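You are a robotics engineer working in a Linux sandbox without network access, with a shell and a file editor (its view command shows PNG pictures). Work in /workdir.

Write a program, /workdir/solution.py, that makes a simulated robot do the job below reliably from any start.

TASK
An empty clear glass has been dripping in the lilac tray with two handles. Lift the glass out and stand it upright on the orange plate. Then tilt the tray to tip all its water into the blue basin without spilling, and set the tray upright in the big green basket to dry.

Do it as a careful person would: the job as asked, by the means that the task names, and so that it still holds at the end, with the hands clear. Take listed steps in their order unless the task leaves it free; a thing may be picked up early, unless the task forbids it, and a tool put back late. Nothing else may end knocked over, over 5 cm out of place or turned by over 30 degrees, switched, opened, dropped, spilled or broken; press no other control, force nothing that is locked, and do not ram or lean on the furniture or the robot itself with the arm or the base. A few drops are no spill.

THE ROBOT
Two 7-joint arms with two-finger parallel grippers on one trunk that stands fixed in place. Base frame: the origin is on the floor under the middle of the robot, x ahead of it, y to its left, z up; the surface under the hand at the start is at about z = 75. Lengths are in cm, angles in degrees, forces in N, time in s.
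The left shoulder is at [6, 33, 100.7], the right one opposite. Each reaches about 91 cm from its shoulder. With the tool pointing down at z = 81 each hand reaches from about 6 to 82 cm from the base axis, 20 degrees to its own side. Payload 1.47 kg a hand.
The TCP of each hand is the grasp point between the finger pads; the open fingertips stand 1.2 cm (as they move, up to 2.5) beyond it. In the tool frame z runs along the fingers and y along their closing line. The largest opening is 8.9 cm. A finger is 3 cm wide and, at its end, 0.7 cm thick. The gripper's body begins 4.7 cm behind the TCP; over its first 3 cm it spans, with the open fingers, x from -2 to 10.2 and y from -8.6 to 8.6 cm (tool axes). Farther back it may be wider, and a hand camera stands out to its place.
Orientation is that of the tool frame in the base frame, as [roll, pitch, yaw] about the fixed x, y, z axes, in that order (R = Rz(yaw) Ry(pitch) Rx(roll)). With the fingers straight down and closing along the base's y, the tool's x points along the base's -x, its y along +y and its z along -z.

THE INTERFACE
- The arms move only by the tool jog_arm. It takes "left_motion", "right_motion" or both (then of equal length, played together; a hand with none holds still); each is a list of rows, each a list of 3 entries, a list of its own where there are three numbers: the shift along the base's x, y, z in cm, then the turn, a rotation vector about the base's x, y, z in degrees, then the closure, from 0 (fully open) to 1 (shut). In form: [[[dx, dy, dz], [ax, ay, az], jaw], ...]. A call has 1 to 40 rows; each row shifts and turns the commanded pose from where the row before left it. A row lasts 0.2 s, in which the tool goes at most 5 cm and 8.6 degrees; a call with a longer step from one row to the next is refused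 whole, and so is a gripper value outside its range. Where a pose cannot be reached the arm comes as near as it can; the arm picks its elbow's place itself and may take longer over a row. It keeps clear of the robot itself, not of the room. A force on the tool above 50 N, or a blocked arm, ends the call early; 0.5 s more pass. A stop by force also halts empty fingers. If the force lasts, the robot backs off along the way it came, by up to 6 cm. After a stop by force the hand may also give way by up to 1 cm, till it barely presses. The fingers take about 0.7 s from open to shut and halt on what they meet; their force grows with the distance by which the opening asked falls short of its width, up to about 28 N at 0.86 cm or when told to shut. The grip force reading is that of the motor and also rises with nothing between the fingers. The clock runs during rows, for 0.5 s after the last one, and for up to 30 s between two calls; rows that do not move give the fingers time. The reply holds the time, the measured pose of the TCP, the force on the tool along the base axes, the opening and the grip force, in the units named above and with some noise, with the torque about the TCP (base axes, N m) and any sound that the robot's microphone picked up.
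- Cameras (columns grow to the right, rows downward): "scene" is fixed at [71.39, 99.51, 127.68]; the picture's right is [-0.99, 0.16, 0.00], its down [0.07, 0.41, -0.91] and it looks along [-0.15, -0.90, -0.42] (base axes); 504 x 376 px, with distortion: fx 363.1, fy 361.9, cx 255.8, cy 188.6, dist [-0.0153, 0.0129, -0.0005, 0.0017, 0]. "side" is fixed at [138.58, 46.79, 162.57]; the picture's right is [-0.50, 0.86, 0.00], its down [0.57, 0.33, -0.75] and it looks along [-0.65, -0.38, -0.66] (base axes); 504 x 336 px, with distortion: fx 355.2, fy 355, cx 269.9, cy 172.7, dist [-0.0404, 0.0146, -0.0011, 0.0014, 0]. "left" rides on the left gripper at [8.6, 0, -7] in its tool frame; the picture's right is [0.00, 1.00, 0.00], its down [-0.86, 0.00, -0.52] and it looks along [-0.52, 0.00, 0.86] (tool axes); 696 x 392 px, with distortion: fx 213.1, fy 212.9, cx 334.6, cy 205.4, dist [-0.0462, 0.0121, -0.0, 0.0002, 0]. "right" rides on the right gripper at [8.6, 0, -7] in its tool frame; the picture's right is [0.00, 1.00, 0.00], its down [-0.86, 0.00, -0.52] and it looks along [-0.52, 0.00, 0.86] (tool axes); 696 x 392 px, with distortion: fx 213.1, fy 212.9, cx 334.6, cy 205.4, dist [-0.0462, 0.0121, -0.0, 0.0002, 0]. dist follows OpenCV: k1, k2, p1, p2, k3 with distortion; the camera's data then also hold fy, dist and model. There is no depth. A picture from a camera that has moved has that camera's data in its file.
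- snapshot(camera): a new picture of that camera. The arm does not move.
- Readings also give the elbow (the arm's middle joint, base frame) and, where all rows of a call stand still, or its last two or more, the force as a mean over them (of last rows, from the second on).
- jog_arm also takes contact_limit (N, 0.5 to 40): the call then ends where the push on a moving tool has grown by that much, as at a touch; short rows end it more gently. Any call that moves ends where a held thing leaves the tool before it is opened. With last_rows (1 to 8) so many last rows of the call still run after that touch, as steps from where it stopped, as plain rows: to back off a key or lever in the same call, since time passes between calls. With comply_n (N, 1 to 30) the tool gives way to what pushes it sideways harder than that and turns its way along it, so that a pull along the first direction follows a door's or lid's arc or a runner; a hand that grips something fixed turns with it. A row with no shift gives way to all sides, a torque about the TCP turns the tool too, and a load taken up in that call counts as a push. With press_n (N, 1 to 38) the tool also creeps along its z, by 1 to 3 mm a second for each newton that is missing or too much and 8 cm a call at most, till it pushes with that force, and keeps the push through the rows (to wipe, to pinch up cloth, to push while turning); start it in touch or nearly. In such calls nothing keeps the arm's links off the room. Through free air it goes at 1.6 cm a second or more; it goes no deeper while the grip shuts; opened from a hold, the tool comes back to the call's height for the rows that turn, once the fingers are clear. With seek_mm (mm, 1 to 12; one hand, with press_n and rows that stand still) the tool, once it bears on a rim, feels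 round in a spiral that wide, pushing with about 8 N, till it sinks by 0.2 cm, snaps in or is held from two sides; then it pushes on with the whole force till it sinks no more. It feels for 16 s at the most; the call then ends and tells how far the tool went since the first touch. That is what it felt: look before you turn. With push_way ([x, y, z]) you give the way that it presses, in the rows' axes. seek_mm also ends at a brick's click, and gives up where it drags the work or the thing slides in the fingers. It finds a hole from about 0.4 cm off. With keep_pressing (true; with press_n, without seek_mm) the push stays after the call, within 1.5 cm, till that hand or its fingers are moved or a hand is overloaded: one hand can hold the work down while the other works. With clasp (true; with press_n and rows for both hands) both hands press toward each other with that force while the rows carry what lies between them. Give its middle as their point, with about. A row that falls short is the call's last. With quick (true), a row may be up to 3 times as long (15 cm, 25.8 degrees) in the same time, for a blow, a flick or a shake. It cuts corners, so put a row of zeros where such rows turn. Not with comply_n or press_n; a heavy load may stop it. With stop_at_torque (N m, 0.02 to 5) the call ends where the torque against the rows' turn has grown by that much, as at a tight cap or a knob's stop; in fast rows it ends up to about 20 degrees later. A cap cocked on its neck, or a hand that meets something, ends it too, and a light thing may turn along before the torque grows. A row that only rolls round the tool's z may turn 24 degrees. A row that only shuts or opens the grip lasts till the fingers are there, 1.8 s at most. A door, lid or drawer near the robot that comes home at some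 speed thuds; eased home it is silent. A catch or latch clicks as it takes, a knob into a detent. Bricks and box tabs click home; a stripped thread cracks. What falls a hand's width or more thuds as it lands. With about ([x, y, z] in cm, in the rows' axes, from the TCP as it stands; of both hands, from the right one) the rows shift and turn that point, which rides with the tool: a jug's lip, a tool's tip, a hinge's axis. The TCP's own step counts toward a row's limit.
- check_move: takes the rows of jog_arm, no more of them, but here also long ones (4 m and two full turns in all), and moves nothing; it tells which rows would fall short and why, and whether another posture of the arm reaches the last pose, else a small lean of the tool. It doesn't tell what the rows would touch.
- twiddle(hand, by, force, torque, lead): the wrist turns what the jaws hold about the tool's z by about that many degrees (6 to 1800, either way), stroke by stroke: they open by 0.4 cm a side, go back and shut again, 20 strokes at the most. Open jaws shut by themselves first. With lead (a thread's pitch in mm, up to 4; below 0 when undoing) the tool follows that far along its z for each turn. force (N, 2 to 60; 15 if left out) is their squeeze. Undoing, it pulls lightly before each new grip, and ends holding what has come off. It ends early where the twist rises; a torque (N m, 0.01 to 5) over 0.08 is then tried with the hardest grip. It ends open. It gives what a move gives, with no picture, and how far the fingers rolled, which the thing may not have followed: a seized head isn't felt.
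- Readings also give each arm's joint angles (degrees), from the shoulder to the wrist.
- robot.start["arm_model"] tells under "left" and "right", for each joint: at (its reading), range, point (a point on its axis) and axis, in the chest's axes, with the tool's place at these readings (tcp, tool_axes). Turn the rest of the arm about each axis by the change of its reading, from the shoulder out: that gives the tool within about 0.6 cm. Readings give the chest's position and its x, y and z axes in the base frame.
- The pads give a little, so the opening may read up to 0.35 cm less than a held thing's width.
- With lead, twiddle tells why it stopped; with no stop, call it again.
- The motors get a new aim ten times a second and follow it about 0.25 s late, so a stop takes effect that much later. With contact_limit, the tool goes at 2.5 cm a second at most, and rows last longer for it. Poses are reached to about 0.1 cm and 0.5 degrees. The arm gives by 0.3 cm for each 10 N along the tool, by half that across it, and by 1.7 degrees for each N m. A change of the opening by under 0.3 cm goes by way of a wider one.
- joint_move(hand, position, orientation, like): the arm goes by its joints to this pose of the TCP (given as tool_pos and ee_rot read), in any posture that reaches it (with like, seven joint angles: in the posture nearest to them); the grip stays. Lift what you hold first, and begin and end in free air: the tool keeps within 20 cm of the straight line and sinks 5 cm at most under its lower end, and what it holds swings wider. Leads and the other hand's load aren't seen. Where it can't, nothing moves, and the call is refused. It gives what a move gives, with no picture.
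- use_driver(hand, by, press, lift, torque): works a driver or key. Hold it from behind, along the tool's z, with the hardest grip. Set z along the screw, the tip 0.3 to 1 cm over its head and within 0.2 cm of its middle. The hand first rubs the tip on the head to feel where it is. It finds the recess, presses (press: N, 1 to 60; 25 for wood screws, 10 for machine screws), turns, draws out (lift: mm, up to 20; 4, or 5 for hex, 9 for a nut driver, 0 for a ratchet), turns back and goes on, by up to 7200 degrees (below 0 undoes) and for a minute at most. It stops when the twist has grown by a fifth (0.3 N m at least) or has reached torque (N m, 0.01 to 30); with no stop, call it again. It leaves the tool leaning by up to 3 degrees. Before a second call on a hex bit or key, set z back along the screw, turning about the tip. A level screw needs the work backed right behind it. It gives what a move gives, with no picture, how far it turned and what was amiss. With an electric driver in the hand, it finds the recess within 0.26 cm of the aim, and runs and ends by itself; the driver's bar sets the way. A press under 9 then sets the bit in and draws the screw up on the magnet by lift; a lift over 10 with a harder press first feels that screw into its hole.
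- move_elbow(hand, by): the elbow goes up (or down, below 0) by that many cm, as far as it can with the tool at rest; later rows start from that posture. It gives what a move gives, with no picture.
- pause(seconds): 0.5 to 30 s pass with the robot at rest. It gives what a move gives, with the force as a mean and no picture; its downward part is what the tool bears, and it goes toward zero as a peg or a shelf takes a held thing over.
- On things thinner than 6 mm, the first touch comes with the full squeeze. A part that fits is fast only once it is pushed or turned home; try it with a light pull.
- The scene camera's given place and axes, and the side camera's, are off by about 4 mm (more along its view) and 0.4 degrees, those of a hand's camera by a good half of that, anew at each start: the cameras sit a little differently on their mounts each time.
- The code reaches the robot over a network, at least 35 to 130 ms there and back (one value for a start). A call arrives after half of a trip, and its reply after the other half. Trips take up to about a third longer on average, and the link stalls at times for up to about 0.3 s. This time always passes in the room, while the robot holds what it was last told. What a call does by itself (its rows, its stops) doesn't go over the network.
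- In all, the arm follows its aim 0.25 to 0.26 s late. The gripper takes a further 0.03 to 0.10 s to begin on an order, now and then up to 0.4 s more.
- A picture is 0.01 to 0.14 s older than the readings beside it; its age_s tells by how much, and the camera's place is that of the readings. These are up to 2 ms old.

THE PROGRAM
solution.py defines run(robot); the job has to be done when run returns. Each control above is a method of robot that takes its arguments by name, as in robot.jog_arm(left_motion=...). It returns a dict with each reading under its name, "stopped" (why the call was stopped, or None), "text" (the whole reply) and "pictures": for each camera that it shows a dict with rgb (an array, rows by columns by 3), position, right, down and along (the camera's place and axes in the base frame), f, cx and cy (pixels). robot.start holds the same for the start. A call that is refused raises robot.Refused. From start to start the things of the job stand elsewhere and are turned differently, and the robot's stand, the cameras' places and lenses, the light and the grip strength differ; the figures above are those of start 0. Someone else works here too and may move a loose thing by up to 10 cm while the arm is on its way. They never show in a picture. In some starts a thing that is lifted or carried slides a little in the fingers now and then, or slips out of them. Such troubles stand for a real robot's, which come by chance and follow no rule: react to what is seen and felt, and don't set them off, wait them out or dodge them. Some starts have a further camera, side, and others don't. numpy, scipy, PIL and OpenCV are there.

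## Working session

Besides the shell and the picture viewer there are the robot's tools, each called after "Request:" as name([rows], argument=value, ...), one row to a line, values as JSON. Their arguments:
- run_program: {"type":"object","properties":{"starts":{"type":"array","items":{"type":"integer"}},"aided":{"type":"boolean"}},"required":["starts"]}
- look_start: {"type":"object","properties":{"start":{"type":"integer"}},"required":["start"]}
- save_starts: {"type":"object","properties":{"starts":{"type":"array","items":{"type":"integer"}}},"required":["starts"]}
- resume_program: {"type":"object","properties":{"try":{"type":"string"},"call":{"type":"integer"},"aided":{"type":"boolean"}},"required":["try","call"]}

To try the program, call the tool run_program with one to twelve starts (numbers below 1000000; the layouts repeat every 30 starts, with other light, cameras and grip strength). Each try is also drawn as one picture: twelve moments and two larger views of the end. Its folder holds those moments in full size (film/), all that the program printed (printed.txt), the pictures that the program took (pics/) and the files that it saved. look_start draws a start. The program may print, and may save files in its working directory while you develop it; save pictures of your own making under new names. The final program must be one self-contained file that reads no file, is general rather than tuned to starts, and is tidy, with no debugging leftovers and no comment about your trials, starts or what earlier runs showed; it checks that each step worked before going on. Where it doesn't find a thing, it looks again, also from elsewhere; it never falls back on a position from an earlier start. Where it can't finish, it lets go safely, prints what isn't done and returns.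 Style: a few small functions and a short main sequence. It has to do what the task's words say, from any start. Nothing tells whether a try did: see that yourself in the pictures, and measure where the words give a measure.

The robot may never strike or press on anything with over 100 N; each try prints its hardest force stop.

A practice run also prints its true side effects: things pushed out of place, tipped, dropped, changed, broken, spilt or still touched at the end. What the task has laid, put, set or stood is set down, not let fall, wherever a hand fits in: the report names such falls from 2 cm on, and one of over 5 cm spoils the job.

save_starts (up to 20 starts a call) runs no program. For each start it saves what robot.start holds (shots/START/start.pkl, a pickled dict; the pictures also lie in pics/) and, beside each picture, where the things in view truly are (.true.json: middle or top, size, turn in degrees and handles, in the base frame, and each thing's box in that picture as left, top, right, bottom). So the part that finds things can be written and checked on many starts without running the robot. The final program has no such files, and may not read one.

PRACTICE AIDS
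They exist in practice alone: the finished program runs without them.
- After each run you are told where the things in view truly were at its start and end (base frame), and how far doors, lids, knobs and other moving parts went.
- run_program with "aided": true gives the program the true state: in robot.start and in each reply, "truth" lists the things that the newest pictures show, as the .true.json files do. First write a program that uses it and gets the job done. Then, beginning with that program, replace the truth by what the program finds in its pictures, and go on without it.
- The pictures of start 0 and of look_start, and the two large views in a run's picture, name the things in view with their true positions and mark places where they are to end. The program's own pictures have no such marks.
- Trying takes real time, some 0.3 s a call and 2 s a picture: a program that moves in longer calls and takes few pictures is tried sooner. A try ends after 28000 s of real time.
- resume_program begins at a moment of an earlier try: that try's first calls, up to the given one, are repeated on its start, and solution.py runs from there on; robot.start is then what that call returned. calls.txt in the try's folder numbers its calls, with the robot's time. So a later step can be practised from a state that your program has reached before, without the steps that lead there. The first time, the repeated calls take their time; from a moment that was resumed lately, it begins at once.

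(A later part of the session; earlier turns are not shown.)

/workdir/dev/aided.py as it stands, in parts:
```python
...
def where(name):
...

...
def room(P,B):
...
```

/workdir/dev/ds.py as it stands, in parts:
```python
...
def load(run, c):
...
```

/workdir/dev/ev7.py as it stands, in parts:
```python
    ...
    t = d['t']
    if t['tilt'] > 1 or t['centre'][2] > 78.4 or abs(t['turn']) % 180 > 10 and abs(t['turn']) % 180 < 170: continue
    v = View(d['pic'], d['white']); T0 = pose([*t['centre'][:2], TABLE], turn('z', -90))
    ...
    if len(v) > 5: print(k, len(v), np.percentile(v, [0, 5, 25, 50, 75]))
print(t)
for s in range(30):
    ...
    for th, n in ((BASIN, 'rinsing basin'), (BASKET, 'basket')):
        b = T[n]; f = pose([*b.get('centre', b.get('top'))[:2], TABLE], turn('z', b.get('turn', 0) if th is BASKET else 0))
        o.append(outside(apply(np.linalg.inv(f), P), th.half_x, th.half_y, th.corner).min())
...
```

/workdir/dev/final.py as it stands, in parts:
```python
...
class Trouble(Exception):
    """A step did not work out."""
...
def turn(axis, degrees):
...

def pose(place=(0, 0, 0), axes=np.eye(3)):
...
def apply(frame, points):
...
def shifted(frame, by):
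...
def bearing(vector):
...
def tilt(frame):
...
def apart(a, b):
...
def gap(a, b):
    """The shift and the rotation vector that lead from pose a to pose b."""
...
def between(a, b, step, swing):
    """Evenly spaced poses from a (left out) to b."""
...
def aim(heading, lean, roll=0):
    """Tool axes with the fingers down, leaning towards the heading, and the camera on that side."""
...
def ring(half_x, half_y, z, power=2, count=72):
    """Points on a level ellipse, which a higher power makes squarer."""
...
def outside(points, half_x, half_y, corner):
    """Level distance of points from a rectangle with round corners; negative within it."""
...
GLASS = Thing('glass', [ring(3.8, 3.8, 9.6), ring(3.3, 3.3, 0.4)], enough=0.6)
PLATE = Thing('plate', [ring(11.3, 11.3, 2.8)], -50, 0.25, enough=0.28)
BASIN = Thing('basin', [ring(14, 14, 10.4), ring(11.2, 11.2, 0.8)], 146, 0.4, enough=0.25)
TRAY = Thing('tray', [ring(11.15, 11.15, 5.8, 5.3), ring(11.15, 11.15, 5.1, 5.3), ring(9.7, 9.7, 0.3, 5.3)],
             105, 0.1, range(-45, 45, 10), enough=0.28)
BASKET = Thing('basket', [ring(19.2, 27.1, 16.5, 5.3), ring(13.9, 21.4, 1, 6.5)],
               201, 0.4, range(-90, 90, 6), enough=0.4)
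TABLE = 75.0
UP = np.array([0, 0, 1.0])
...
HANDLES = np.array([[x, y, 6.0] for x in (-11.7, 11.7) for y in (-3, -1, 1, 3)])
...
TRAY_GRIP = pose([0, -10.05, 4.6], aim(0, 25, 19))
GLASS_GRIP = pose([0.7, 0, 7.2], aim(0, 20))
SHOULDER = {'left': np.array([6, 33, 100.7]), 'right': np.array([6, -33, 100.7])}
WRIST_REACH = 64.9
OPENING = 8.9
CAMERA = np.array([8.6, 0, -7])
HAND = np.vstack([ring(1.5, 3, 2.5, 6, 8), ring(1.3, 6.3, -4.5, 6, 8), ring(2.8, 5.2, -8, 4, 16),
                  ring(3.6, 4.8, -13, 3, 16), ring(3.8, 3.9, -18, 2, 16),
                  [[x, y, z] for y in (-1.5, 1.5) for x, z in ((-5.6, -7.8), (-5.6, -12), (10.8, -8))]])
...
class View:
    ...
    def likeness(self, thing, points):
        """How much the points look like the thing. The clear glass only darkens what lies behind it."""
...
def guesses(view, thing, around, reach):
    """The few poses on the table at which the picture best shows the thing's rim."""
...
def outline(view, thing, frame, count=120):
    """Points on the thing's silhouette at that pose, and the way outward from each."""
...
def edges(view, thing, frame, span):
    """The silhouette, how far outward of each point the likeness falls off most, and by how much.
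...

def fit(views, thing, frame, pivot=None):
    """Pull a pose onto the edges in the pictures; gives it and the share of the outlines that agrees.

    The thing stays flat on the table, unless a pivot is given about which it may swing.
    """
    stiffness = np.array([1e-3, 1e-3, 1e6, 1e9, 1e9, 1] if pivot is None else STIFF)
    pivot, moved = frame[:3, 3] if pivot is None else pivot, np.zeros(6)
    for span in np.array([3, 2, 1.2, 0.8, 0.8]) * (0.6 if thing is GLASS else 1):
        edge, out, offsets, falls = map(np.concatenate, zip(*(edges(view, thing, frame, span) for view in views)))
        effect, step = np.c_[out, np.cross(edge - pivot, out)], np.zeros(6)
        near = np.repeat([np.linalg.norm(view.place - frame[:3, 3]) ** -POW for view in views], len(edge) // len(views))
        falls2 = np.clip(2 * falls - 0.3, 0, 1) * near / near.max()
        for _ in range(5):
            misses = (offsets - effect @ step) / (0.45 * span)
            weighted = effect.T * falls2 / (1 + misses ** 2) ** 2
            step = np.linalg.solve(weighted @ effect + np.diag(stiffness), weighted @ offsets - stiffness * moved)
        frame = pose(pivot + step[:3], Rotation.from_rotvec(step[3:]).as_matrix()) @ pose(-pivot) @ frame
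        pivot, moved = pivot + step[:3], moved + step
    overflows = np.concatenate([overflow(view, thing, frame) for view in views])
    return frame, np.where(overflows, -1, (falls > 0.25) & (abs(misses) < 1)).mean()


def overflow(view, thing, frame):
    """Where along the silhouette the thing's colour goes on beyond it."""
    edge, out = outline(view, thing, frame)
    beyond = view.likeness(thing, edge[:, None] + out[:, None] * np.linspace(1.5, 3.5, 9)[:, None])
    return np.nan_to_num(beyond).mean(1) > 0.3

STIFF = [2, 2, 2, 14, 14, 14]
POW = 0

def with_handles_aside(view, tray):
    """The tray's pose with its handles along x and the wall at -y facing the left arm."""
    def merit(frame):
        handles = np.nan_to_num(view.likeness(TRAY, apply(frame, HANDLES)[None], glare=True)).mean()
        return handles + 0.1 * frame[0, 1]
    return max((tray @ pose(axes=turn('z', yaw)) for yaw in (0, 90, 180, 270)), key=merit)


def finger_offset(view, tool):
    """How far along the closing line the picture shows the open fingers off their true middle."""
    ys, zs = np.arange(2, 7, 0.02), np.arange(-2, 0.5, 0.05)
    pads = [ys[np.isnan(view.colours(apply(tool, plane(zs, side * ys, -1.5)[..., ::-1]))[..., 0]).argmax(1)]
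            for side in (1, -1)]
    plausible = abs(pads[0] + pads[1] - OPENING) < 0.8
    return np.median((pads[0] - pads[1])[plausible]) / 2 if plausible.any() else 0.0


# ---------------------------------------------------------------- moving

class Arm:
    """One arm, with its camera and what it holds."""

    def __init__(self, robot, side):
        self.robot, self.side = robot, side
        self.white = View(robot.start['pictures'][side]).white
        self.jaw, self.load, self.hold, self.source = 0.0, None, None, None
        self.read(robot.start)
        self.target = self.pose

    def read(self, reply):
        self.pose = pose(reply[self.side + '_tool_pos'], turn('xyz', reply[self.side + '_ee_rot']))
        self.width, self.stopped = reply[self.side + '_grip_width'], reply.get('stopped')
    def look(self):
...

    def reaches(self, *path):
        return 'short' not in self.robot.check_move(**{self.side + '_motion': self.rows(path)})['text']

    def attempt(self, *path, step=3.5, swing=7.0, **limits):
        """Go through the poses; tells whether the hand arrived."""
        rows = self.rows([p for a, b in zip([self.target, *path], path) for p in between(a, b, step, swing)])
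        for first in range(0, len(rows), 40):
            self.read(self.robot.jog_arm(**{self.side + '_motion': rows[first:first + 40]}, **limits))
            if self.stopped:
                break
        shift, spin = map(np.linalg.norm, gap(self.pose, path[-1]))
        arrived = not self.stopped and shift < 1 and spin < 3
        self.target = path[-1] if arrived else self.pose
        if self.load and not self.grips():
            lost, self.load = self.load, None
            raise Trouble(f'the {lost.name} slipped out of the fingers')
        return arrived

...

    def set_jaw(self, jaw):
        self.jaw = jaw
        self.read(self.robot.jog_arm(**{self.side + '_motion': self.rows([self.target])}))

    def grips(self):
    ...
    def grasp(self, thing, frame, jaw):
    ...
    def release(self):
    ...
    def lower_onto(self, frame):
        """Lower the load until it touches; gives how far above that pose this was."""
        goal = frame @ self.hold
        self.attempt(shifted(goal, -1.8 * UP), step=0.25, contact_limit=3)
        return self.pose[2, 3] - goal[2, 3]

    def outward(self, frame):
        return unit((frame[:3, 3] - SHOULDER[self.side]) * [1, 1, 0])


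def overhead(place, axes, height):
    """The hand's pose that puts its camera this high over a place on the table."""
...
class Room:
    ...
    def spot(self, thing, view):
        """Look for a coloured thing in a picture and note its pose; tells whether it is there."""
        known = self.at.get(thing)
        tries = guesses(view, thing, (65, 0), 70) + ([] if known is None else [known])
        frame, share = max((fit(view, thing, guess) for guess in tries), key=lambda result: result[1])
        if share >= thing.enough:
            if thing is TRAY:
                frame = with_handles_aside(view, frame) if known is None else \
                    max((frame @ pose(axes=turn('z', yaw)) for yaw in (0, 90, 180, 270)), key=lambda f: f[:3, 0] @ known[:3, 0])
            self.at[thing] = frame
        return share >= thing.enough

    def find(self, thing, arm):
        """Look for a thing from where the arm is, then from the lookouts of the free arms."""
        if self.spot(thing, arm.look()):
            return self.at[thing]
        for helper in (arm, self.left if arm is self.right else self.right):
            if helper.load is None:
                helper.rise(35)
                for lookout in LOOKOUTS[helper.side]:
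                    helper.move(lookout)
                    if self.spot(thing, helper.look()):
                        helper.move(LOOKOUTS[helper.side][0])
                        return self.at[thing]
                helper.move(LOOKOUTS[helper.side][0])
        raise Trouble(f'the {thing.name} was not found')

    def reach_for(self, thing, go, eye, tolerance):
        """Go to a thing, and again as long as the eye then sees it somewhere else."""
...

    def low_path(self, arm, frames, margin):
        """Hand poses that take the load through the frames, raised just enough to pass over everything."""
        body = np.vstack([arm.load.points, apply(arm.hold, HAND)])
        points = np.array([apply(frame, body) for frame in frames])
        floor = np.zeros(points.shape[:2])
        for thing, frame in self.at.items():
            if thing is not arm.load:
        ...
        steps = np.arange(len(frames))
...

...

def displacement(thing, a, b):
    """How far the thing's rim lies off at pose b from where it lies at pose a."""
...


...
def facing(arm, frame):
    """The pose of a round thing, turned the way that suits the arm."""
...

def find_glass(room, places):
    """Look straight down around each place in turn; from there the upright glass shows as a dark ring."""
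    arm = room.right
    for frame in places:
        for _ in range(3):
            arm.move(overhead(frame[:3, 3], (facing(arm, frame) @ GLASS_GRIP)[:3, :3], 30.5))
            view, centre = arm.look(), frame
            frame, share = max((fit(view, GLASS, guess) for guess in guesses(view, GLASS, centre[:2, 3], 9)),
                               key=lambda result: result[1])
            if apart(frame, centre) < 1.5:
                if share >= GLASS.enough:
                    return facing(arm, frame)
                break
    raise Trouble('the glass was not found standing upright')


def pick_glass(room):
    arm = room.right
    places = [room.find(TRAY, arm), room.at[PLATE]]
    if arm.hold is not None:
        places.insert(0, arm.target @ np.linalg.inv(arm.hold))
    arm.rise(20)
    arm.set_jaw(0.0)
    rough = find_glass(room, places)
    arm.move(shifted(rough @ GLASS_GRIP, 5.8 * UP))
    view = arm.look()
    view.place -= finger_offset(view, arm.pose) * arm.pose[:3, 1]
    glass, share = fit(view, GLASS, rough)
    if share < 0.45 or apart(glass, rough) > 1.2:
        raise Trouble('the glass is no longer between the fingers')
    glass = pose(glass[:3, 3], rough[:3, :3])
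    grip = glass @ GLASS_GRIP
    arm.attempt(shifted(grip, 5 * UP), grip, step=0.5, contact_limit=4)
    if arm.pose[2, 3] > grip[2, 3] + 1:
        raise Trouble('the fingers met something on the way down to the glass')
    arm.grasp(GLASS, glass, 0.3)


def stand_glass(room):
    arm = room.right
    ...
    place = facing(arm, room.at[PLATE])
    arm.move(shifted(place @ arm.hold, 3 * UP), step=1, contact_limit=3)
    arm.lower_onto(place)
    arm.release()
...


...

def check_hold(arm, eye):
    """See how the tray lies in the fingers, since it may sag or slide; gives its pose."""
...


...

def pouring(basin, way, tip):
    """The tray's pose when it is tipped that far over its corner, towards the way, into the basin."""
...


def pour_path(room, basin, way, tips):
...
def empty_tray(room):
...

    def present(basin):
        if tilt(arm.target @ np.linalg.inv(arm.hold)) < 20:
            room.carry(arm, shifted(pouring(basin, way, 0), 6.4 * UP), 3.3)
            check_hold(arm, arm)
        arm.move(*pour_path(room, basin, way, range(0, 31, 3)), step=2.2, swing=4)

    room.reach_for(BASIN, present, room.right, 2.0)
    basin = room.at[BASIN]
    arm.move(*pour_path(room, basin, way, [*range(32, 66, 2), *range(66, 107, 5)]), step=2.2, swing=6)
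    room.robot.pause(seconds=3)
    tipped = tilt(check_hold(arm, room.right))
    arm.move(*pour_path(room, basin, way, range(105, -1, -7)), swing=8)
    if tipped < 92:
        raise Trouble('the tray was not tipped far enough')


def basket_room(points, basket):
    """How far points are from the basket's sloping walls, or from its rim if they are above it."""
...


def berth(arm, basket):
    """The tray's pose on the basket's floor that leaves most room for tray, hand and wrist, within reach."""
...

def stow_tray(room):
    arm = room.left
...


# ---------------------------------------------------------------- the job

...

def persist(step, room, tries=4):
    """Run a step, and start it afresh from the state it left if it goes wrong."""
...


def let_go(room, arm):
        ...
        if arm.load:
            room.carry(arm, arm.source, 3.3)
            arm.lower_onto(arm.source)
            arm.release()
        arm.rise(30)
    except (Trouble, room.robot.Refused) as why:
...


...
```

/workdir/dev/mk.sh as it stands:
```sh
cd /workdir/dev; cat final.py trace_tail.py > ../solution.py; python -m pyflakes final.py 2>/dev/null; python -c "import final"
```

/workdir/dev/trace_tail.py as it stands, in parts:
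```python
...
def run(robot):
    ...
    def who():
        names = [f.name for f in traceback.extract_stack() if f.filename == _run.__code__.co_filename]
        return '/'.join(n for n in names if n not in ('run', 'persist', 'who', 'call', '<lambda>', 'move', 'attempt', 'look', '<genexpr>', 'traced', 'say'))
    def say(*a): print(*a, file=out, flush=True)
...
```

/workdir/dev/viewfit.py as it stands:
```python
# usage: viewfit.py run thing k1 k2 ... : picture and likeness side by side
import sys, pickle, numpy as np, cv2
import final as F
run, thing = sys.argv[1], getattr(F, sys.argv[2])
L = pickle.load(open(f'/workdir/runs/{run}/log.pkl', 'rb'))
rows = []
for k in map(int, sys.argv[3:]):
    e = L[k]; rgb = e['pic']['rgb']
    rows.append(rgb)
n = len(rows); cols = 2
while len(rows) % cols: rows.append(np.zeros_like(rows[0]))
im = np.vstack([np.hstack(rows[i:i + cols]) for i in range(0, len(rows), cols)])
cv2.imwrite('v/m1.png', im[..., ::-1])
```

```bash
cd /workdir/dev; sed -i "s/t\['turn'\]/t['yaw']/g; s/b.get('turn', 0)/b.get('yaw', 0)/; s/^print(t)//" ev7.py; python ev7.py 2>&1 | cut -c1-900 | tail -32
```

```text
('park', 'left') 25 [-0.02  0.04  0.36  0.55  0.66]
('watch', 'right') 25 [0.   0.08 0.63 0.86 1.  ]
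('tray', 'left') 25 [-0.07  0.06  0.33  0.64  0.75]
('tray2', 'left') 25 [-0.28 -0.25 -0.16  0.    0.08]
('survey/find', 'right') 29 [-0.45 -0.25  0.12  0.42  0.59]
('survey/find', 'left') 87 [-0.09 -0.01  0.24  0.66  0.81]
('stand_glass/pick_glass/find', 'right') 32 [-0.49 -0.22  0.01  0.45  0.6 ]
('empty_tray/pick_tray/find', 'right') 36 [0.09 0.38 0.71 0.93 0.99]
('empty_tray/pick_tray/reach_for', 'left') 65 [-0.37 -0.33 -0.01  0.18  0.53]
0 [11.8  8.2]; 1 [13.1 -0.3]; 2 [14.6 -0.3]; 3 [14.  -0.3]; 4 [13.9  9.2]; 5 [10.9 -0.3]; 6 [10.1  9.7]; 7 [17.5 -0.3]; 8 [12.3  9.4]; 9 [ 7.3 -0.3]; 10 [12.  -0.3]; 11 [11.9 -0.3]; 12 [ 9.6 -0.3]; 13 [14.6 -0.3]; 14 [16.  -0.3]; 15 [16.6  7.1]; 16 [15.  -0.3]; 17 [5.7 6.6]; 18 [14.2  1.8]; 19 [15.6  6.1]; 20 [8.1 8.2]; 21 [5.6 6. ]; 22 [ 8.1 -0.3]; 23 [13.2  6.1]; 24 [13.8  7.2]; 25 [13.7  3.7]; 26 [13.9 -0.3]; 27 [15.2  8.9]; 28 [15.6  7.6]; 29 [13.1 -0.3]; 
```

```bash
cd /workdir/dev; cp final.py final_v2_midedit.py; python - <<'E'
s = open('final.py').read()
def swap(a, b, count=1):
    global s
    assert s.count(a) >= 1, a
    s = s.replace(a, b) if count == 0 else s.replace(a, b, count)
def block(start, end, new):
    global s
    i = s.index(start); j = s.index(end, i)
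    s = s[:i] + new + s[j:]

swap("146, 0.4, enough=0.25)", "146, 0.4, enough=0.2)")
swap("WRIST_REACH = 64.9\n", "ELBOW_OUT = [132, 45, -106, 126, 72, 57, -100]\nWRIST_REACH = 64.9\n")
block("def fit(views", "def finger_offset", '''def overflow(view, thing, frame):
    """Where along the silhouette the thing's colour goes on beyond it."""
    edge, out = outline(view, thing, frame)
    beyond = view.likeness(thing, edge[:, None] + out[:, None] * np.linspace(1.5, 3.5, 9)[:, None])
    return np.nan_to_num(beyond).mean(1) > 0.3


def fit(view, thing, frame, pivot=None):
    """Pull a pose onto the edges in the picture; gives it and the share of the outline that agrees.

    The thing stays flat on the table, unless a pivot is given about which it may swing.
    """
    stiffness = np.array([1e-3, 1e-3, 1e6, 1e9, 1e9, 1] if pivot is None else [0.5, 0.5, 0.5, 14, 14, 14])
    pivot, moved = frame[:3, 3] if pivot is None else pivot, np.zeros(6)
    for span in np.array([3, 2, 1.2, 0.8, 0.8]) * (0.6 if thing is GLASS else 1):
        edge, out, offsets, falls = edges(view, thing, frame, span)
        effect, step = np.c_[out, np.cross(edge - pivot, out)], np.zeros(6)
        for _ in range(5):
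            misses = (offsets - effect @ step) / (0.45 * span)
            weighted = effect.T * np.clip(2 * falls - 0.3, 0, 1) / (1 + misses ** 2) ** 2
            step = np.linalg.solve(weighted @ effect + np.diag(stiffness), weighted @ offsets - stiffness * moved)
        frame = pose(pivot + step[:3], Rotation.from_rotvec(step[3:]).as_matrix()) @ pose(-pivot) @ frame
        pivot, moved = pivot + step[:3], moved + step
    return frame, np.where(overflow(view, thing, frame), -1, (falls > 0.25) & (abs(misses) < 1)).mean()


def best_fit(view, thing, frames):
    return max((fit(view, thing, frame) for frame in frames), key=lambda result: result[1])


def quarter_turns(frame):
    return [frame @ pose(axes=turn('z', yaw)) for yaw in (0, 90, 180, 270)]


def with_handles_aside(view, tray):
    """The tray's pose with its handles along x and the wall at -y facing the left arm."""
    def merit(frame):
        handles = np.nan_to_num(view.likeness(TRAY, apply(frame, HANDLES)[None])).mean()
        return handles + frame[:2, 1] @ [0.2, -0.04]
    return max(quarter_turns(tray), key=merit)


''')
block("    def reaches(self", "    def attempt", "")
block("    def attempt", "    def set_jaw", '''    def arrived(self, goal):
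        """Check the pose and the grip after a move."""
        shift, spin = map(np.linalg.norm, gap(self.pose, goal))
        there = not self.stopped and shift < 1 and spin < 3
        self.target = goal if there else self.pose
        if self.load and not self.grips():
            lost, self.load = self.load, None
            raise Trouble(f'the {lost.name} slipped out of the fingers')
        return there

    def attempt(self, *path, step=3.5, swing=7.0, **limits):
        """Go through the poses; tells whether the hand arrived."""
        rows = self.rows([p for a, b in zip([self.target, *path], path) for p in between(a, b, step, swing)])
        for first in range(0, len(rows), 40):
            self.read(self.robot.jog_arm(**{self.side + '_motion': rows[first:first + 40]}, **limits))
            if self.stopped:
                break
        return self.arrived(path[-1])

    def move(self, *path, **how):
        if not self.attempt(*path, **how):
            raise Trouble(f'the {self.side} hand did not get through: {self.stopped or "out of reach"}')

    def move_by_joints(self, goal, posture):
        angles = Rotation.from_matrix(goal[:3, :3]).as_euler('xyz', degrees=True)
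        self.read(self.robot.joint_move(hand=self.side, position=goal[:3, 3].tolist(),
                                        orientation=angles.tolist(), like=posture))
        if not self.arrived(goal):
            raise Trouble(f'the {self.side} arm did not take up its posture')

    def rise(self, height, step=2.0):
        if self.target[2, 3] < TABLE + height:
            self.attempt(shifted(self.target, (TABLE + height - self.target[2, 3]) * UP), step=step)

''')
swap("step=0.25, contact_limit=3)", "step=0.25, contact_limit=4)")
swap('''    def outward(self, frame):''', '''    def load_pose(self):
        return self.target @ np.linalg.inv(self.hold)

    def outward(self, frame):''')
block("        known = self.at.get(thing)\n", "    def find(", '''        known = self.at.get(thing)
        frame, share = best_fit(view, thing, guesses(view, thing, (65, 0), 70) + ([] if known is None else [known]))
        if thing is TRAY and known is not None:
            frame = max(quarter_turns(frame), key=lambda option: option[:3, 0] @ known[:3, 0])
        if share >= thing.enough:
            self.at[thing] = frame
        return share >= thing.enough

''')
block("    def low_path(", "def displacement", '''    def clearance(self, thing, points):
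        """Level distance of points from a thing's rim; negative above or within it."""
        return outside(apply(np.linalg.inv(self.at[thing]), points), thing.half_x, thing.half_y, thing.corner)

    def low_path(self, arm, frames, margin):
        """Hand poses that take the load through the frames, raised just enough to pass over everything."""
        body = np.vstack([arm.load.points, apply(arm.hold, HAND)])
        points = np.array([apply(frame, body) for frame in frames])
        floor = np.max([thing.height * (self.clearance(thing, points) < 1.5)
                        for thing in self.at if thing is not arm.load], 0)
        needs = (TABLE + floor + margin - points[..., 2]).max(1).clip(0)
        steps = np.arange(len(frames))
        lifts = (needs - 1.5 * abs(steps[:, None] - steps)).max(1)
        return [shifted(frame, lift * UP) @ arm.hold for frame, lift in zip(frames, lifts)]

    def carry(self, arm, goal, margin):
        """Carry the load, level and low, to above a pose."""
        start = arm.load_pose()
        start = pose(start[:3, 3], turn('z', bearing(start[:3, 0])))
        arm.move(*self.low_path(arm, [start, *between(start, goal, 1.5, 5)], margin), step=2.2, swing=6)

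    def put_back(self, arm):
        """Set the load down where it was lifted."""
        if apart(arm.load_pose(), arm.source) > 2:
            self.carry(arm, shifted(arm.source, 16 * UP), 5)
        arm.lower_onto(arm.source)
        arm.release()


''')
block("def find_glass", "def stand_glass", '''def find_glass(room, places):
    """Look straight down around each place in turn; from there the upright glass shows as a dark ring."""
    arm = room.right
    for place in places:
        glass = place
        for _ in range(3):
            arm.move(overhead(glass[:3, 3], (facing(arm, glass) @ GLASS_GRIP)[:3, :3], 30.5))
            view, centre = arm.look(), glass
            glass, share = best_fit(view, GLASS, guesses(view, GLASS, centre[:2, 3], 9))
            if apart(glass, centre) < 1.5 and share >= GLASS.enough:
                return facing(arm, glass)
            if apart(glass, centre) < 1.5 or apart(glass, place) > 12:
                break
    raise Trouble('the glass was not found standing upright')


def pick_glass(room):
    arm = room.right
    last_held = [] if arm.hold is None else [arm.load_pose()]
    arm.rise(22)
    if arm.jaw:
        arm.set_jaw(0.0)
    rough = find_glass(room, [*last_held, room.find(TRAY, arm), room.at[PLATE]])
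    arm.move(shifted(rough @ GLASS_GRIP, 5.8 * UP))
    view = arm.look()
    view.place -= finger_offset(view, arm.pose) * arm.pose[:3, 1]
    glass, share = fit(view, GLASS, rough)
    if share < 0.45 or apart(glass, rough) > 1.2:
        raise Trouble('the glass is no longer between the fingers')
    glass = pose(glass[:3, 3], rough[:3, :3])
    grip = glass @ GLASS_GRIP
    arm.attempt(shifted(grip, 5 * UP), grip, step=0.5, contact_limit=4)
    if arm.pose[2, 3] > grip[2, 3] + 1:
        raise Trouble('the fingers met something on the way down to the glass')
    arm.grasp(GLASS, glass, 0.3)
    arm.rise(15, step=GENTLY)


''')
swap('''    arm.move(shifted(place @ arm.hold, 3 * UP), step=1, contact_limit=3)
''', '')
swap("OPENING = 8.9\n", "OPENING = 8.9\nGENTLY = 0.6\n")
block("def check_hold", "def pouring", '''def held_tray(arm, eye):
    """The tray's pose in the hand as a camera shows it, or None."""
    tray, share = fit(eye.look(), TRAY, arm.pose @ np.linalg.inv(arm.hold), pivot=arm.pose[:3, 3] + UP)
    return tray if share >= TRAY.enough else None


def check_hold(room, limit):
    """Note how the tray sags in the fingers; past the limit, put it back so that it is gripped anew."""
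    arm = room.left
    tray = held_tray(arm, arm)
    if tray is None or np.linalg.norm(gap(tray @ TRAY_GRIP, arm.pose)[1][:2]) > limit:
        room.put_back(arm)
        raise Trouble('the tray slid in the fingers')
    arm.hold = np.linalg.inv(tray) @ arm.pose


def free_space(room):
    """Level distance of the tray from the rims of basin and basket."""
    return min(room.clearance(thing, apply(room.at[TRAY], TRAY.rim)).min() for thing in (BASIN, BASKET))


def pick_tray(room):
    """Pinch the middle of the nearer wall that has no handle, draw the tray free and lift it."""
    arm = room.left
    arm.rise(27)
    arm.set_jaw(0.5)
    room.find(TRAY, room.right)
    if free_space(room) < -6:
        raise Trouble('the tray does not stand on the table')
    room.at[TRAY] = with_handles_aside(room.right.look(), room.at[TRAY])
    room.reach_for(TRAY, lambda tray: arm.move_by_joints(shifted(tray @ TRAY_GRIP, 22 * UP), ELBOW_OUT), arm, 2.0)
    room.reach_for(TRAY, lambda tray: arm.move(tray @ pose([0, -2.2, 7]) @ TRAY_GRIP), arm, 1.8)
    tray = room.at[TRAY]
    free = tray @ pose([0, -np.clip(4.5 - free_space(room), 0, 4), 0])
    arm.move(tray @ TRAY_GRIP, step=0.5, contact_limit=4)
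    arm.grasp(TRAY, tray, 1.0)
    arm.source = free
    arm.move(shifted(tray, 1.5 * UP) @ arm.hold, shifted(free, 3.5 * UP) @ arm.hold, step=GENTLY)
    check_hold(room, 6.5)
    arm.rise(20.5, step=GENTLY)
    check_hold(room, 10)


''')
block("    def present(basin)", "def basket_room", '''    def present(basin):
        if tilt(arm.load_pose()) < 20:
            room.carry(arm, shifted(pouring(basin, way, 0), 8.5 * UP), 5)
            check_hold(room, 15)
        arm.move(*pour_path(room, basin, way, range(0, 31, 3)), step=2.2, swing=4)

    room.reach_for(BASIN, present, room.right, 2.0)
    basin = room.at[BASIN]
    arm.move(*pour_path(room, basin, way, [*range(32, 66, 2), *range(66, 107, 5)]), step=2.2, swing=6)
    room.robot.pause(seconds=3)
    tipped = held_tray(arm, room.right)
    arm.move(*pour_path(room, basin, way, range(105, -1, -7)), swing=8)
    if tipped is None or tilt(tipped) < 92:
        raise Trouble('the tray was not seen tipped past upright')


''')
block("def stow_tray", "# ---------------------------------------------------------------- the job", '''def set_in_basket(room):
    arm = room.left
    back = -arm.outward(room.at[BASKET])
    above, halfway = 4 * back + 20.5 * UP, back + 11 * UP
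    check_hold(room, 20)
    basket = room.reach_for(BASKET, lambda basket: room.carry(arm, shifted(berth(arm, basket), above), 4.5),
                            room.right, 1.8)
    check_hold(room, 20)
    place = berth(arm, basket)
    goal = place @ arm.hold
    arm.move(shifted(goal, above))
    if not arm.attempt(shifted(goal, halfway), shifted(goal, 3.5 * UP), step=1, contact_limit=5) \\
            or arm.lower_onto(place) > 1.5:
        arm.move(shifted(goal, halfway), shifted(goal, above), step=1)
        raise Trouble('the tray caught on something in the basket')
    arm.release()


def stands_in_basket(room):
    """Draw the empty hand clear and look whether the tray stands on the basket's floor."""
    arm, basket = room.left, room.at[BASKET]
    back = -arm.outward(basket)
    if arm.target[2, 3] < TABLE + 20:
        arm.rise(arm.target[2, 3] - TABLE + 5, step=1)
        arm.attempt(shifted(arm.target, 3 * back + (TABLE + 22 - arm.target[2, 3]) * UP), step=1)
    arm.move(pose(basket[:3, 3] + 14 * back + 31 * UP, aim(0, 45)))
    return room.spot(TRAY, arm.look()) and basket_room(apply(room.at[TRAY], TRAY.points), basket).min() > -1.5


def stow_tray(room):
    if room.left.load is None:
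        if stands_in_basket(room):
            return
        pick_tray(room)
    set_in_basket(room)
    if not stands_in_basket(room):
        raise Trouble('the tray does not stand flat in the basket')


''')
swap('''            room.carry(arm, arm.source, 3.3)
            arm.lower_onto(arm.source)
            arm.release()
''', '''            room.put_back(arm)
''')
swap("def persist(step, room, tries=4)", "def persist(step, room, tries=5)")
open('final.py', 'w').write(s)
t = open('trace_tail.py').read()
t = t.replace("pinch", "pivot").replace("'traced', 'say')", "'traced', 'say', 'best_fit', 'spot')")
open('trace_tail.py', 'w').write(t)
E
bash mk.sh; wc -l final.py; awk 'length>120' final.py
```

```text
692 final.py
```

Request:
run_program(starts=[35,38,40,41,42,54], aided=true)

```text
start 35: the program ran to its end; ended at 120 s after 59 calls; force stops 0; side effects: none; picture: runs/016_start35/film.png
truly, at the start (base frame, cm): tumbler middle [55.0, -3.0, 80.0], turned -90.0 degrees; deep plate middle [63.7, -35.5, 76.5], turned 166.0 degrees; deep tray middle [55.0, -3.0, 78.1], turned 0.0 degrees; rinsing basin middle [39.1, 31.3, 80.3], turned -89.0 degrees; basket top [85.0, 20.0, 75.7], turned 0.0 degrees; enamel mug middle [40.0, -36.5, 79.0], turned -90.0 degrees
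truly, at the end (base frame, cm): tumbler middle [63.4, -36.0, 80.0], turned -124.0 degrees; deep plate middle [63.7, -35.5, 76.5], turned 166.0 degrees; deep tray middle [85.0, 20.8, 78.8], turned 73.0 degrees; rinsing basin middle [39.1, 31.3, 80.3], turned -89.0 degrees; basket top [85.0, 20.0, 75.7], turned 0.0 degrees; dish basket middle [85.0, 20.0, 83.3], turned 0.0 degrees; enamel mug middle [40.0, -36.5, 79.0], turned -90.0 degrees
Done: the glass stands on the plate and the emptied tray in the basket.

start 38: the program ran to its end; ended at 118 s after 57 calls; force stops 0; side effects: none; picture: runs/016_start38/film.png
truly, at the start (base frame, cm): tumbler middle [55.0, -3.0, 80.0], turned -90.0 degrees; deep plate middle [63.2, -43.4, 76.5], turned 99.0 degrees; deep tray middle [55.0, -3.0, 78.1], turned 0.0 degrees; rinsing basin middle [42.6, 33.8, 80.3], turned 123.0 degrees; basket top [92.4, 23.4, 75.7], turned 7.0 degrees
truly, at the end (base frame, cm): tumbler middle [62.7, -43.2, 80.0], turned -132.0 degrees; deep plate middle [63.2, -43.4, 76.5], turned 99.0 degrees; deep tray middle [92.9, 27.8, 78.8], turned 65.0 degrees; rinsing basin middle [42.6, 33.8, 80.3], turned 123.0 degrees; basket top [92.4, 23.4, 75.7], turned 7.0 degrees; dish basket middle [92.4, 23.4, 83.3], turned 7.0 degrees; enamel mug middle [40.0, -36.5, 79.0], turned -90.0 degrees
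Done: the glass stands on the plate and the emptied tray in the basket.

start 40: the program ran to its end; ended at 136 s after 71 calls; force stops 0; side effects: none; picture: runs/016_start40/film.png
truly, at the start (base frame, cm): tumbler middle [60.0, 7.0, 80.0], turned -90.0 degrees; deep plate middle [70.7, -34.9, 76.5], turned 101.0 degrees; deep tray middle [60.0, 7.0, 78.1], turned 0.0 degrees; rinsing basin middle [51.2, 44.5, 80.3], turned -3.0 degrees; basket top [90.0, 30.0, 75.7], turned 0.0 degrees
truly, at the end (base frame, cm): tumbler middle [69.9, -34.6, 80.0], turned -128.0 degrees; deep plate middle [70.7, -34.9, 76.5], turned 101.0 degrees; deep tray middle [89.3, 29.6, 78.8], turned 75.0 degrees; rinsing basin middle [51.2, 44.5, 80.3], turned -3.0 degrees; basket top [90.0, 30.0, 75.7], turned 0.0 degrees; dish basket middle [90.0, 30.0, 83.3], turned 0.0 degrees; enamel mug middle [45.0, -26.5, 79.0], turned -90.0 degrees
Trying again: the tray slid in the fingers.
Done: the glass stands on the plate and the emptied tray in the basket.

start 41: the program ran to its end; ended at 113 s after 57 calls; force stops 0; side effects: none; picture: runs/016_start41/film.png
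truly, at the start (base frame, cm): tumbler middle [55.0, -3.0, 80.0], turned -90.0 degrees; deep plate middle [66.3, -31.7, 76.5], turned 15.0 degrees; deep tray middle [55.0, -3.0, 78.1], turned 0.0 degrees; rinsing basin middle [43.4, 33.6, 80.3], turned 150.0 degrees; basket top [85.0, 20.0, 75.7], turned 0.0 degrees; enamel mug middle [40.0, -36.5, 79.0], turned -90.0 degrees
truly, at the end (base frame, cm): tumbler middle [66.3, -32.0, 80.0], turned -120.0 degrees; deep plate middle [66.3, -31.7, 76.5], turned 15.0 degrees; deep tray middle [84.3, 22.2, 78.8], turned 75.0 degrees; rinsing basin middle [43.4, 33.6, 80.3], turned 150.0 degrees; basket top [85.0, 20.0, 75.7], turned 0.0 degrees; dish basket middle [85.0, 20.0, 83.3], turned 0.0 degrees; enamel mug middle [40.0, -36.5, 79.0], turned -90.0 degrees
Done: the glass stands on the plate and the emptied tray in the basket.

start 42: the program ran to its end; ended at 293 s after 140 calls; force stops 0; side effects: none; picture: runs/016_start42/film.png
truly, at the start (base frame, cm): tumbler middle [55.0, 2.0, 80.0], turned -90.0 degrees; deep plate middle [61.1, -26.7, 76.5], turned 83.0 degrees; deep tray middle [55.0, 2.0, 78.1], turned 0.0 degrees; rinsing basin middle [42.8, 36.0, 80.3], turned -172.0 degrees; basket top [85.0, 25.0, 75.7], turned 0.0 degrees; enamel mug middle [40.0, -31.5, 79.0], turned -90.0 degrees
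truly, at the end (base frame, cm): tumbler middle [60.7, -26.9, 80.0], turned -119.0 degrees; deep plate middle [61.1, -26.7, 76.5], turned 83.0 degrees; deep tray middle [43.4, 11.0, 80.2], turned -8.0 degrees; rinsing basin middle [42.8, 36.0, 80.3], turned -172.0 degrees; basket top [85.0, 25.0, 75.7], turned 0.0 degrees; enamel mug middle [40.0, -31.5, 79.0], turned -90.0 degrees
Trying again: the tray slid in the fingers.
Trying again: the tray slid in the fingers.
Trying again: the tray slid in the fingers.
Trying again: the tray slid in the fingers.
Gave up because the tray could not be made out from near. Not done: setting the tray in the basket.

start 54: the program ran to its end; ended at 115 s after 57 calls; force stops 0; side effects: none; picture: runs/016_start54/film.png
truly, at the start (base frame, cm): tumbler middle [55.0, -3.0, 80.0], turned -90.0 degrees; deep plate middle [69.7, -46.3, 76.5], turned -175.0 degrees; deep tray middle [55.0, -3.0, 78.1], turned 0.0 degrees; rinsing basin middle [42.5, 35.3, 80.3], turned 174.0 degrees; basket top [89.3, 28.1, 75.7], turned 7.0 degrees
truly, at the end (base frame, cm): tumbler middle [69.3, -46.1, 80.0], turned -133.0 degrees; deep plate middle [69.7, -46.3, 76.5], turned -175.0 degrees; deep tray middle [88.7, 35.7, 78.8], turned 71.0 degrees; rinsing basin middle [42.5, 35.3, 80.3], turned 174.0 degrees; basket top [89.3, 28.1, 75.7], turned 7.0 degrees; dish basket middle [89.3, 28.1, 83.3], turned 7.0 degrees; enamel mug middle [40.0, -36.5, 79.0], turned -90.0 degrees
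Done: the glass stands on the plate and the emptied tray in the basket.
```

```bash
cd /workdir; python dev/summ.py 016 | cut -c1-260; grep -E "empty_tray|stow" runs/016_start42/trace.txt | grep FIT | cut -c1-190 | sed 's/empty_tray/e/; s/pick_tray/p/' | head -24; echo;  grep -E "empty_tray|stow" runs/016_start40/trace.txt | cut -c1-170 | sed 's/empty_tray/e/; s/pick_tray/p/' | grep -E "/p" | head -34
```

```text
016_start35 grip [114,50,-73,132,105,43,-124] basin [106,62,-90,98,27,91,47] basket - | near .55,.38 held .49,.47,.51,.53,.53 end 
016_start38 grip [114,50,-73,131,105,43,-124] basin [97,75,-98,96,40,94,39] basket - | near .61,.57 held .47,.45,.46,.51,.47 end 
016_start40 grip [103,39,-73,138,103,43,-142] basin [57,76,-94,64,45,101,41] basket - | near .60,.62,.60,.57 held .42,.49,.48,.47,.47,.47 end 
016_start41 grip [113,51,-72,130,105,43,-124] basin [97,72,-98,96,40,90,38] basket - | near .52,.52 held .47,.47,.48,.52,.51 end 
016_start42 grip [132,31,-94,158,103,42,-153] basin [93,76,-100,97,43,92,37] basket - | near .51,.52,.58,.65,.69,.64,.47,.55,.55,.56,.41,.50,.44,.48 held .53,.51,.57,.28,.51,.43,.53,.47,.55,.48,.47,.24 end 
016_start54 grip [113,51,-72,130,105,43,-123] basin [96,78,-102,99,45,93,35] basket - | near .60,.51 held .44,.47,.47,.53,.58 end 
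FIT 11 r e/p/find tray n 0.72 [55.51  2.18 75.  ] yaw -0 tilt 0.0 err [0.51 0.18 0.  ] tilt 0
FIT 13 l e/p/reach_for tray n 0.51 [55.32  1.89 75.  ] yaw 1 tilt 0.0 err [ 0.32 -0.11 -0.  ] tilt 0
FIT 14 l e/p/reach_for tray n 0.52 [55.11  1.83 75.  ] yaw -1 tilt 0.0 err [ 0.11 -0.17 -0.  ] tilt 0
FIT 15 l e/p/check_hold/held_tray tray n 0.53 [51.08  1.96 78.4 ] yaw -90 tilt 4.0 err [0.08 0.07 0.1 ] tilt 1
FIT 16 l e/p/check_hold/held_tray tray n 0.51 [51.19  2.06 90.69] yaw -91 tilt 1.2 err [ 0.26 -0.03  0.09] tilt 1
FIT 17 l e/reach_for/present/check_hold/held_tray tray n 0.57 [44.36 21.34 90.67] yaw 49 tilt 0.6 err [-0.05  0.17  0.07] tilt 0
FIT 18 r e/reach_for basin n 0.29 [43.27 36.15 75.  ] yaw -0 tilt 0.0 err [0.47 0.15] tilt 0
FIT 19 r e/held_tray tray n 0.57 [ 43.51  31.94 102.94] yaw -12 tilt 104.1 err [ 0.04  0.74 -0.61] tilt 106
FIT 20 l stow_tray/set_in_basket/check_hold/held_tray tray n 0.28 [43.96 20.71 88.81] yaw 54 tilt 1.8 err [-0.45 -0.39  0.61] tilt 0
FIT 21 l stow_tray/stands_in_basket tray n 0.29 [51.66  2.5  75.  ] yaw -3 tilt 0.0 err [ 0.16  0.5  -0.  ] tilt 0
FIT 22 r stow_tray/p/find tray n 0.64 [52.1   2.11 75.  ] yaw 0 tilt 0.0 err [ 0.6   0.11 -0.  ] tilt 0
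FIT 24 l stow_tray/p/reach_for tray n 0.58 [51.89  1.91 75.  ] yaw 2 tilt 0.0 err [ 0.39 -0.09 -0.  ] tilt 0
FIT 25 l stow_tray/p/reach_for tray n 0.65 [52.73  7.43 75.  ] yaw 2 tilt 0.0 err [ 0.13 -0.57 -0.  ] tilt 0
FIT 26 l stow_tray/p/reach_for tray n 0.69 [53.4  11.35 75.  ] yaw 2 tilt 0.0 err [ 0.1  -0.05 -0.  ] tilt 0
FIT 27 l stow_tray/p/reach_for tray n 0.64 [53.34 11.27 75.  ] yaw 2 tilt 0.0 err [ 0.04 -0.13 -0.  ] tilt 0
FIT 28 l stow_tray/p/check_hold/held_tray tray n 0.51 [49.47 10.98 78.37] yaw -90 tilt 1.3 err [ 0.33 -0.29  0.06] tilt 1
FIT 29 l stow_tray/p/check_hold/held_tray tray n 0.43 [49.09  9.25 90.62] yaw -92 tilt 11.5 err [ 0.17 -0.06  0.16] tilt 12
FIT 30 l stow_tray/stands_in_basket tray n 0.17 [100.16 -21.18  75.  ] yaw -15 tilt 0.0 err [ 50.36 -31.48  -0.  ] tilt 0
FIT 31 r stow_tray/p/find tray n 0.76 [50.4  10.56 75.  ] yaw -4 tilt 0.0 err [ 0.6   0.26 -0.  ] tilt 0
FIT 33 l stow_tray/p/reach_for tray n 0.47 [50.13 10.25 75.  ] yaw -4 tilt 0.0 err [ 0.33 -0.05 -0.  ] tilt 0
FIT 34 l stow_tray/p/reach_for tray n 0.55 [49.92 10.16 75.  ] yaw -5 tilt 0.0 err [ 0.12 -0.14 -0.  ] tilt 0
FIT 35 l stow_tray/p/check_hold/held_tray tray n 0.53 [45.96 10.38 78.39] yaw -95 tilt 1.9 err [ 0.21 -0.13  0.09] tilt 1
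FIT 36 l stow_tray/p/check_hold/held_tray tray n 0.47 [45.54  8.5  90.62] yaw -98 tilt 11.4 err [ 0.16 -0.22  0.06] tilt 11
FIT 37 l stow_tray/stands_in_basket tray n 0.17 [100.28 -20.65  75.  ] yaw -8 tilt 0.0 err [ 53.98 -30.05  -0.  ] tilt 0

 46.6 l e/p/set_jaw 1 [ 72.96  30.4  114.  ] F [-0.2, -0.7, -0.3] w 4.42 q [11, 8, -9, 100, -1, 27, 3] 
 50.5 l e/p/reach_for/move_by_joints 0 [ 49.8    7.55 101.58] F [0.8, -0.8, -0.1] w 4.42 q [126, 37, -114, 127, 66, 60, -112] 
 52.8 l e/p/reach_for 5 [47.87  7.13 86.6 ] F [0.6, -0.9, -0.4] w 4.42 q [115, 33, -88, 138, 87, 43, -129] 
 57.1 l e/p 15 [50.06  7.09 79.52] F [-0.6, 0.4, 0.1] w 4.42 q [96, 41, -69, 133, 101, 44, -140] 
 58.3 l e/p/grasp/set_jaw 1 [50.    7.1  79.53] F [0.8, -0.8, 0.3] w 1.36 q [96, 41, -69, 133, 101, 44, -140] 
 61.1 l e/p 11 [45.99  7.09 83.  ] F [0.3, -0.1, -1.5] w 1.41 q [112, 33, -81, 140, 94, 39, -135] 
 63.2 l e/p/check_hold/put_back/lower_onto 22 [46.    7.1  81.99] F [0.3, -0.5, 0.0] w 1.45 q [110, 34, -79, 140, 98, 39, -138] stopped in row 7 (left ha
 64.2 l e/p/check_hold/put_back/release/set_jaw 1 [46.    7.12 81.98] F [0.0, -0.5, -0.2] w 2.86 q [110, 34, -79, 140, 97, 39, -137] 
 66.8 l e/p/rise 10 [ 45.89   7.03 101.95] F [0.5, 0.1, 0.8] w 2.86 q [137, 40, -122, 133, 65, 60, -109] 
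 67.8 l e/p/set_jaw 1 [ 45.92   7.04 101.98] F [0.2, 0.8, -0.2] w 4.46 q [137, 40, -122, 133, 65, 60, -109] 
 69.6 l e/p/reach_for/move_by_joints 0 [ 46.78   8.11 101.62] F [0.5, 0.1, -0.1] w 4.46 q [133, 41, -120, 132, 66, 62, -112] 
 71.8 l e/p/reach_for 5 [44.68  7.62 86.53] F [0.0, -0.8, 0.4] w 4.46 q [125, 34, -96, 144, 88, 43, -130] 
 76.1 l e/p 15 [47.02  7.61 79.56] F [-0.3, -0.3, -0.3] w 4.46 q [103, 39, -74, 138, 102, 43, -142] 
 77.3 l e/p/grasp/set_jaw 1 [47.02  7.62 79.55] F [0.7, 0.0, 0.5] w 1.38 q [103, 39, -73, 138, 103, 43, -142] 
 79.5 l e/p 8 [45.06  7.73 83.01] F [0.2, -0.1, -2.6] w 1.38 q [115, 33, -84, 142, 94, 40, -136] 
 84.5 l e/p/rise 21 [45.02  7.69 95.42] F [0.2, -0.2, -1.5] w 1.38 q [136, 39, -115, 140, 73, 54, -117] 
 92.0 l e/reach_for/present/carry 32 [64.07 24.58 95.24] F [-0.4, -0.1, -2.3] w 1.38 q [57, 76, -94, 64, 45, 101, 41] 
 95.0 l e/reach_for/present 11 [ 63.61  26.22 102.05] F [1.0, -0.2, -1.9] w 1.38 q [57, 58, -94, 75, 56, 100, 33] 
FIT 11 r e/p/find tray n 0.88 [59.86  7.46 75.  ] yaw -0 tilt 0.0 err [-0.14  0.46  0.  ] tilt 0
FIT 13 l e/p/reach_for tray n 0.60 [60.17  6.98 75.  ] yaw -1 tilt 0.0 err [ 0.17 -0.02  0.  ] tilt 0
FIT 14 l e/p/reach_for tray n 0.62 [60.1   7.13 75.  ] yaw -0 tilt 0.0 err [ 0.1   0.13 -0.  ] tilt 0
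FIT 15 l e/p/check_hold/held_tray tray n 0.42 [55.49  7.64 76.8 ] yaw -87 tilt 8.6 err [-0.74  0.25  1.37] tilt 3
FIT 16 r e/p/find tray n 0.91 [56.8   7.96 75.  ] yaw -1 tilt 0.0 err [-0.1   0.56  0.  ] tilt 0
FIT 18 l e/p/reach_for tray n 0.60 [57.03  7.43 75.  ] yaw -1 tilt 0.0 err [0.13 0.03 0.  ] tilt 0
FIT 19 l e/p/reach_for tray n 0.57 [57.07  7.5  75.  ] yaw -1 tilt 0.0 err [ 0.17  0.1  -0.  ] tilt 0
FIT 20 l e/p/check_hold/held_tray tray n 0.49 [54.97  7.56 77.41] yaw -91 tilt 4.0 err [0.18 0.21 0.  ] tilt 4
FIT 21 l e/p/check_hold/held_tray tray n 0.48 [55.07  6.71 90.03] yaw -93 tilt 5.4 err [ 0.36 -0.64  0.12] tilt 4
FIT 22 l e/reach_for/present/check_hold/held_tray tray n 0.47 [55.2  30.29 90.85] yaw 59 tilt 0.5 err [-0.    0.82  0.25] tilt 2
```

```bash
cd /workdir; grep -v FIT runs/016_start42/trace.txt | grep stow | cut -c1-200 | sed 's/stow_tray/s/; s/pick_tray/p/' | head -22; cd dev; python viewfit.py 016_start42 TRAY 20 24 25 26
```

```text
 95.3 l s/set_in_basket/check_hold/put_back/carry 30 [40.78  1.74 95.31] F [0.2, -0.5, -0.6] w 1.37 q [86, -22, -48, 148, -25, 17, -36] 
103.9 l s/set_in_basket/check_hold/put_back/lower_onto 40 [40.81  1.71 85.41] F [-0.3, -1.6, -1.2] w 1.37 q [134, -8, -96, 154, -5, -6, -53] 
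109.7 l s/set_in_basket/check_hold/put_back/lower_onto 32 [40.89  1.64 79.59] F [-0.7, 0.5, 0.2] w 1.37 q [176, -19, -132, 152, 22, -18, -78] stopped in row 26 (left hand): the force on the to
110.8 l s/set_in_basket/check_hold/put_back/release/set_jaw 1 [40.89  1.64 79.59] F [-0.2, -0.3, 0.9] w 2.88 q [176, -19, -132, 152, 22, -18, -78] 
112.4 l s/stands_in_basket/rise 5 [40.79  1.64 84.56] F [0.0, 0.0, -1.1] w 2.88 q [148, -8, -105, 153, 18, -7, -71] 
115.6 l s/stands_in_basket 13 [37.89  1.99 97.02] F [0.2, -0.3, 0.9] w 2.88 q [63, -24, -21, 152, -8, 19, -46] 
118.9 l s/stands_in_basket 13 [ 71.19  26.53 105.91] F [0.3, 0.0, 1.0] w 2.88 q [32, 9, -27, 113, -1, 14, 8] 
120.8 l s/p/set_jaw 1 [ 71.14  26.55 105.89] F [0.0, -0.4, 0.5] w 4.52 q [32, 9, -27, 113, -2, 14, 8] 
125.1 l s/p/reach_for/move_by_joints 0 [ 42.07   2.   101.65] F [-0.9, 0.0, -0.2] w 4.52 q [143, 47, -120, 134, 69, 61, -102] 
127.7 l s/p/reach_for 5 [39.69  1.49 86.57] F [-0.4, 0.2, 0.0] w 4.52 q [138, 45, -95, 145, 93, 43, -115] 
129.5 l s/p/reach_for 2 [40.54  6.93 86.66] F [0.2, 0.3, 0.0] w 4.52 q [138, 43, -102, 150, 92, 46, -123] 
131.4 l s/p/reach_for 2 [41.1  11.01 86.66] F [0.0, 0.4, 0.2] w 4.52 q [137, 42, -107, 153, 90, 48, -128] 
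135.7 l s/p 15 [43.24 10.88 79.54] F [-0.1, -0.5, -0.1] w 4.52 q [114, 40, -83, 148, 106, 45, -143] 
136.9 l s/p/grasp/set_jaw 1 [43.25 10.9  79.55] F [-0.1, 0.2, 0.2] w 1.34 q [115, 40, -83, 148, 106, 45, -143] 
139.8 l s/p 11 [39.27 10.85 83.09] F [-0.1, 0.4, -1.5] w 1.4 q [136, 40, -100, 156, 99, 44, -134] 
144.9 l s/p/rise 21 [39.22 10.84 95.47] F [0.3, 0.1, -0.9] w 1.39 q [149, 52, -127, 152, 74, 59, -114] 
153.8 l s/p/check_hold/put_back/lower_onto 40 [39.24 10.93 85.46] F [-0.9, 0.1, -0.8] w 1.39 q [142, 43, -106, 156, 94, 45, -128] 
158.7 l s/p/check_hold/put_back/lower_onto 32 [39.3  10.88 80.63] F [0.5, -0.4, -0.2] w 1.39 q [131, 40, -91, 155, 107, 41, -138] stopped in row 21 (left hand): the force on the tool c
159.8 l s/p/check_hold/put_back/release/set_jaw 1 [39.3  10.86 80.6 ] F [0.1, 0.0, 0.7] w 2.85 q [131, 40, -92, 155, 107, 41, -138] 
161.4 l s/stands_in_basket/rise 5 [39.23 10.84 85.66] F [-1.2, 0.4, 0.3] w 2.85 q [142, 42, -107, 156, 93, 44, -127] 
164.4 l s/stands_in_basket 12 [36.27 11.07 97.05] F [-0.8, -0.7, -0.8] w 2.85 q [156, 59, -133, 156, 69, 62, -108] 
167.8 l s/stands_in_basket 13 [ 71.13  26.5  106.  ] F [-0.3, -0.5, -0.1] w 2.85 q [78, 44, -88, 107, 72, 37, -38] 
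```

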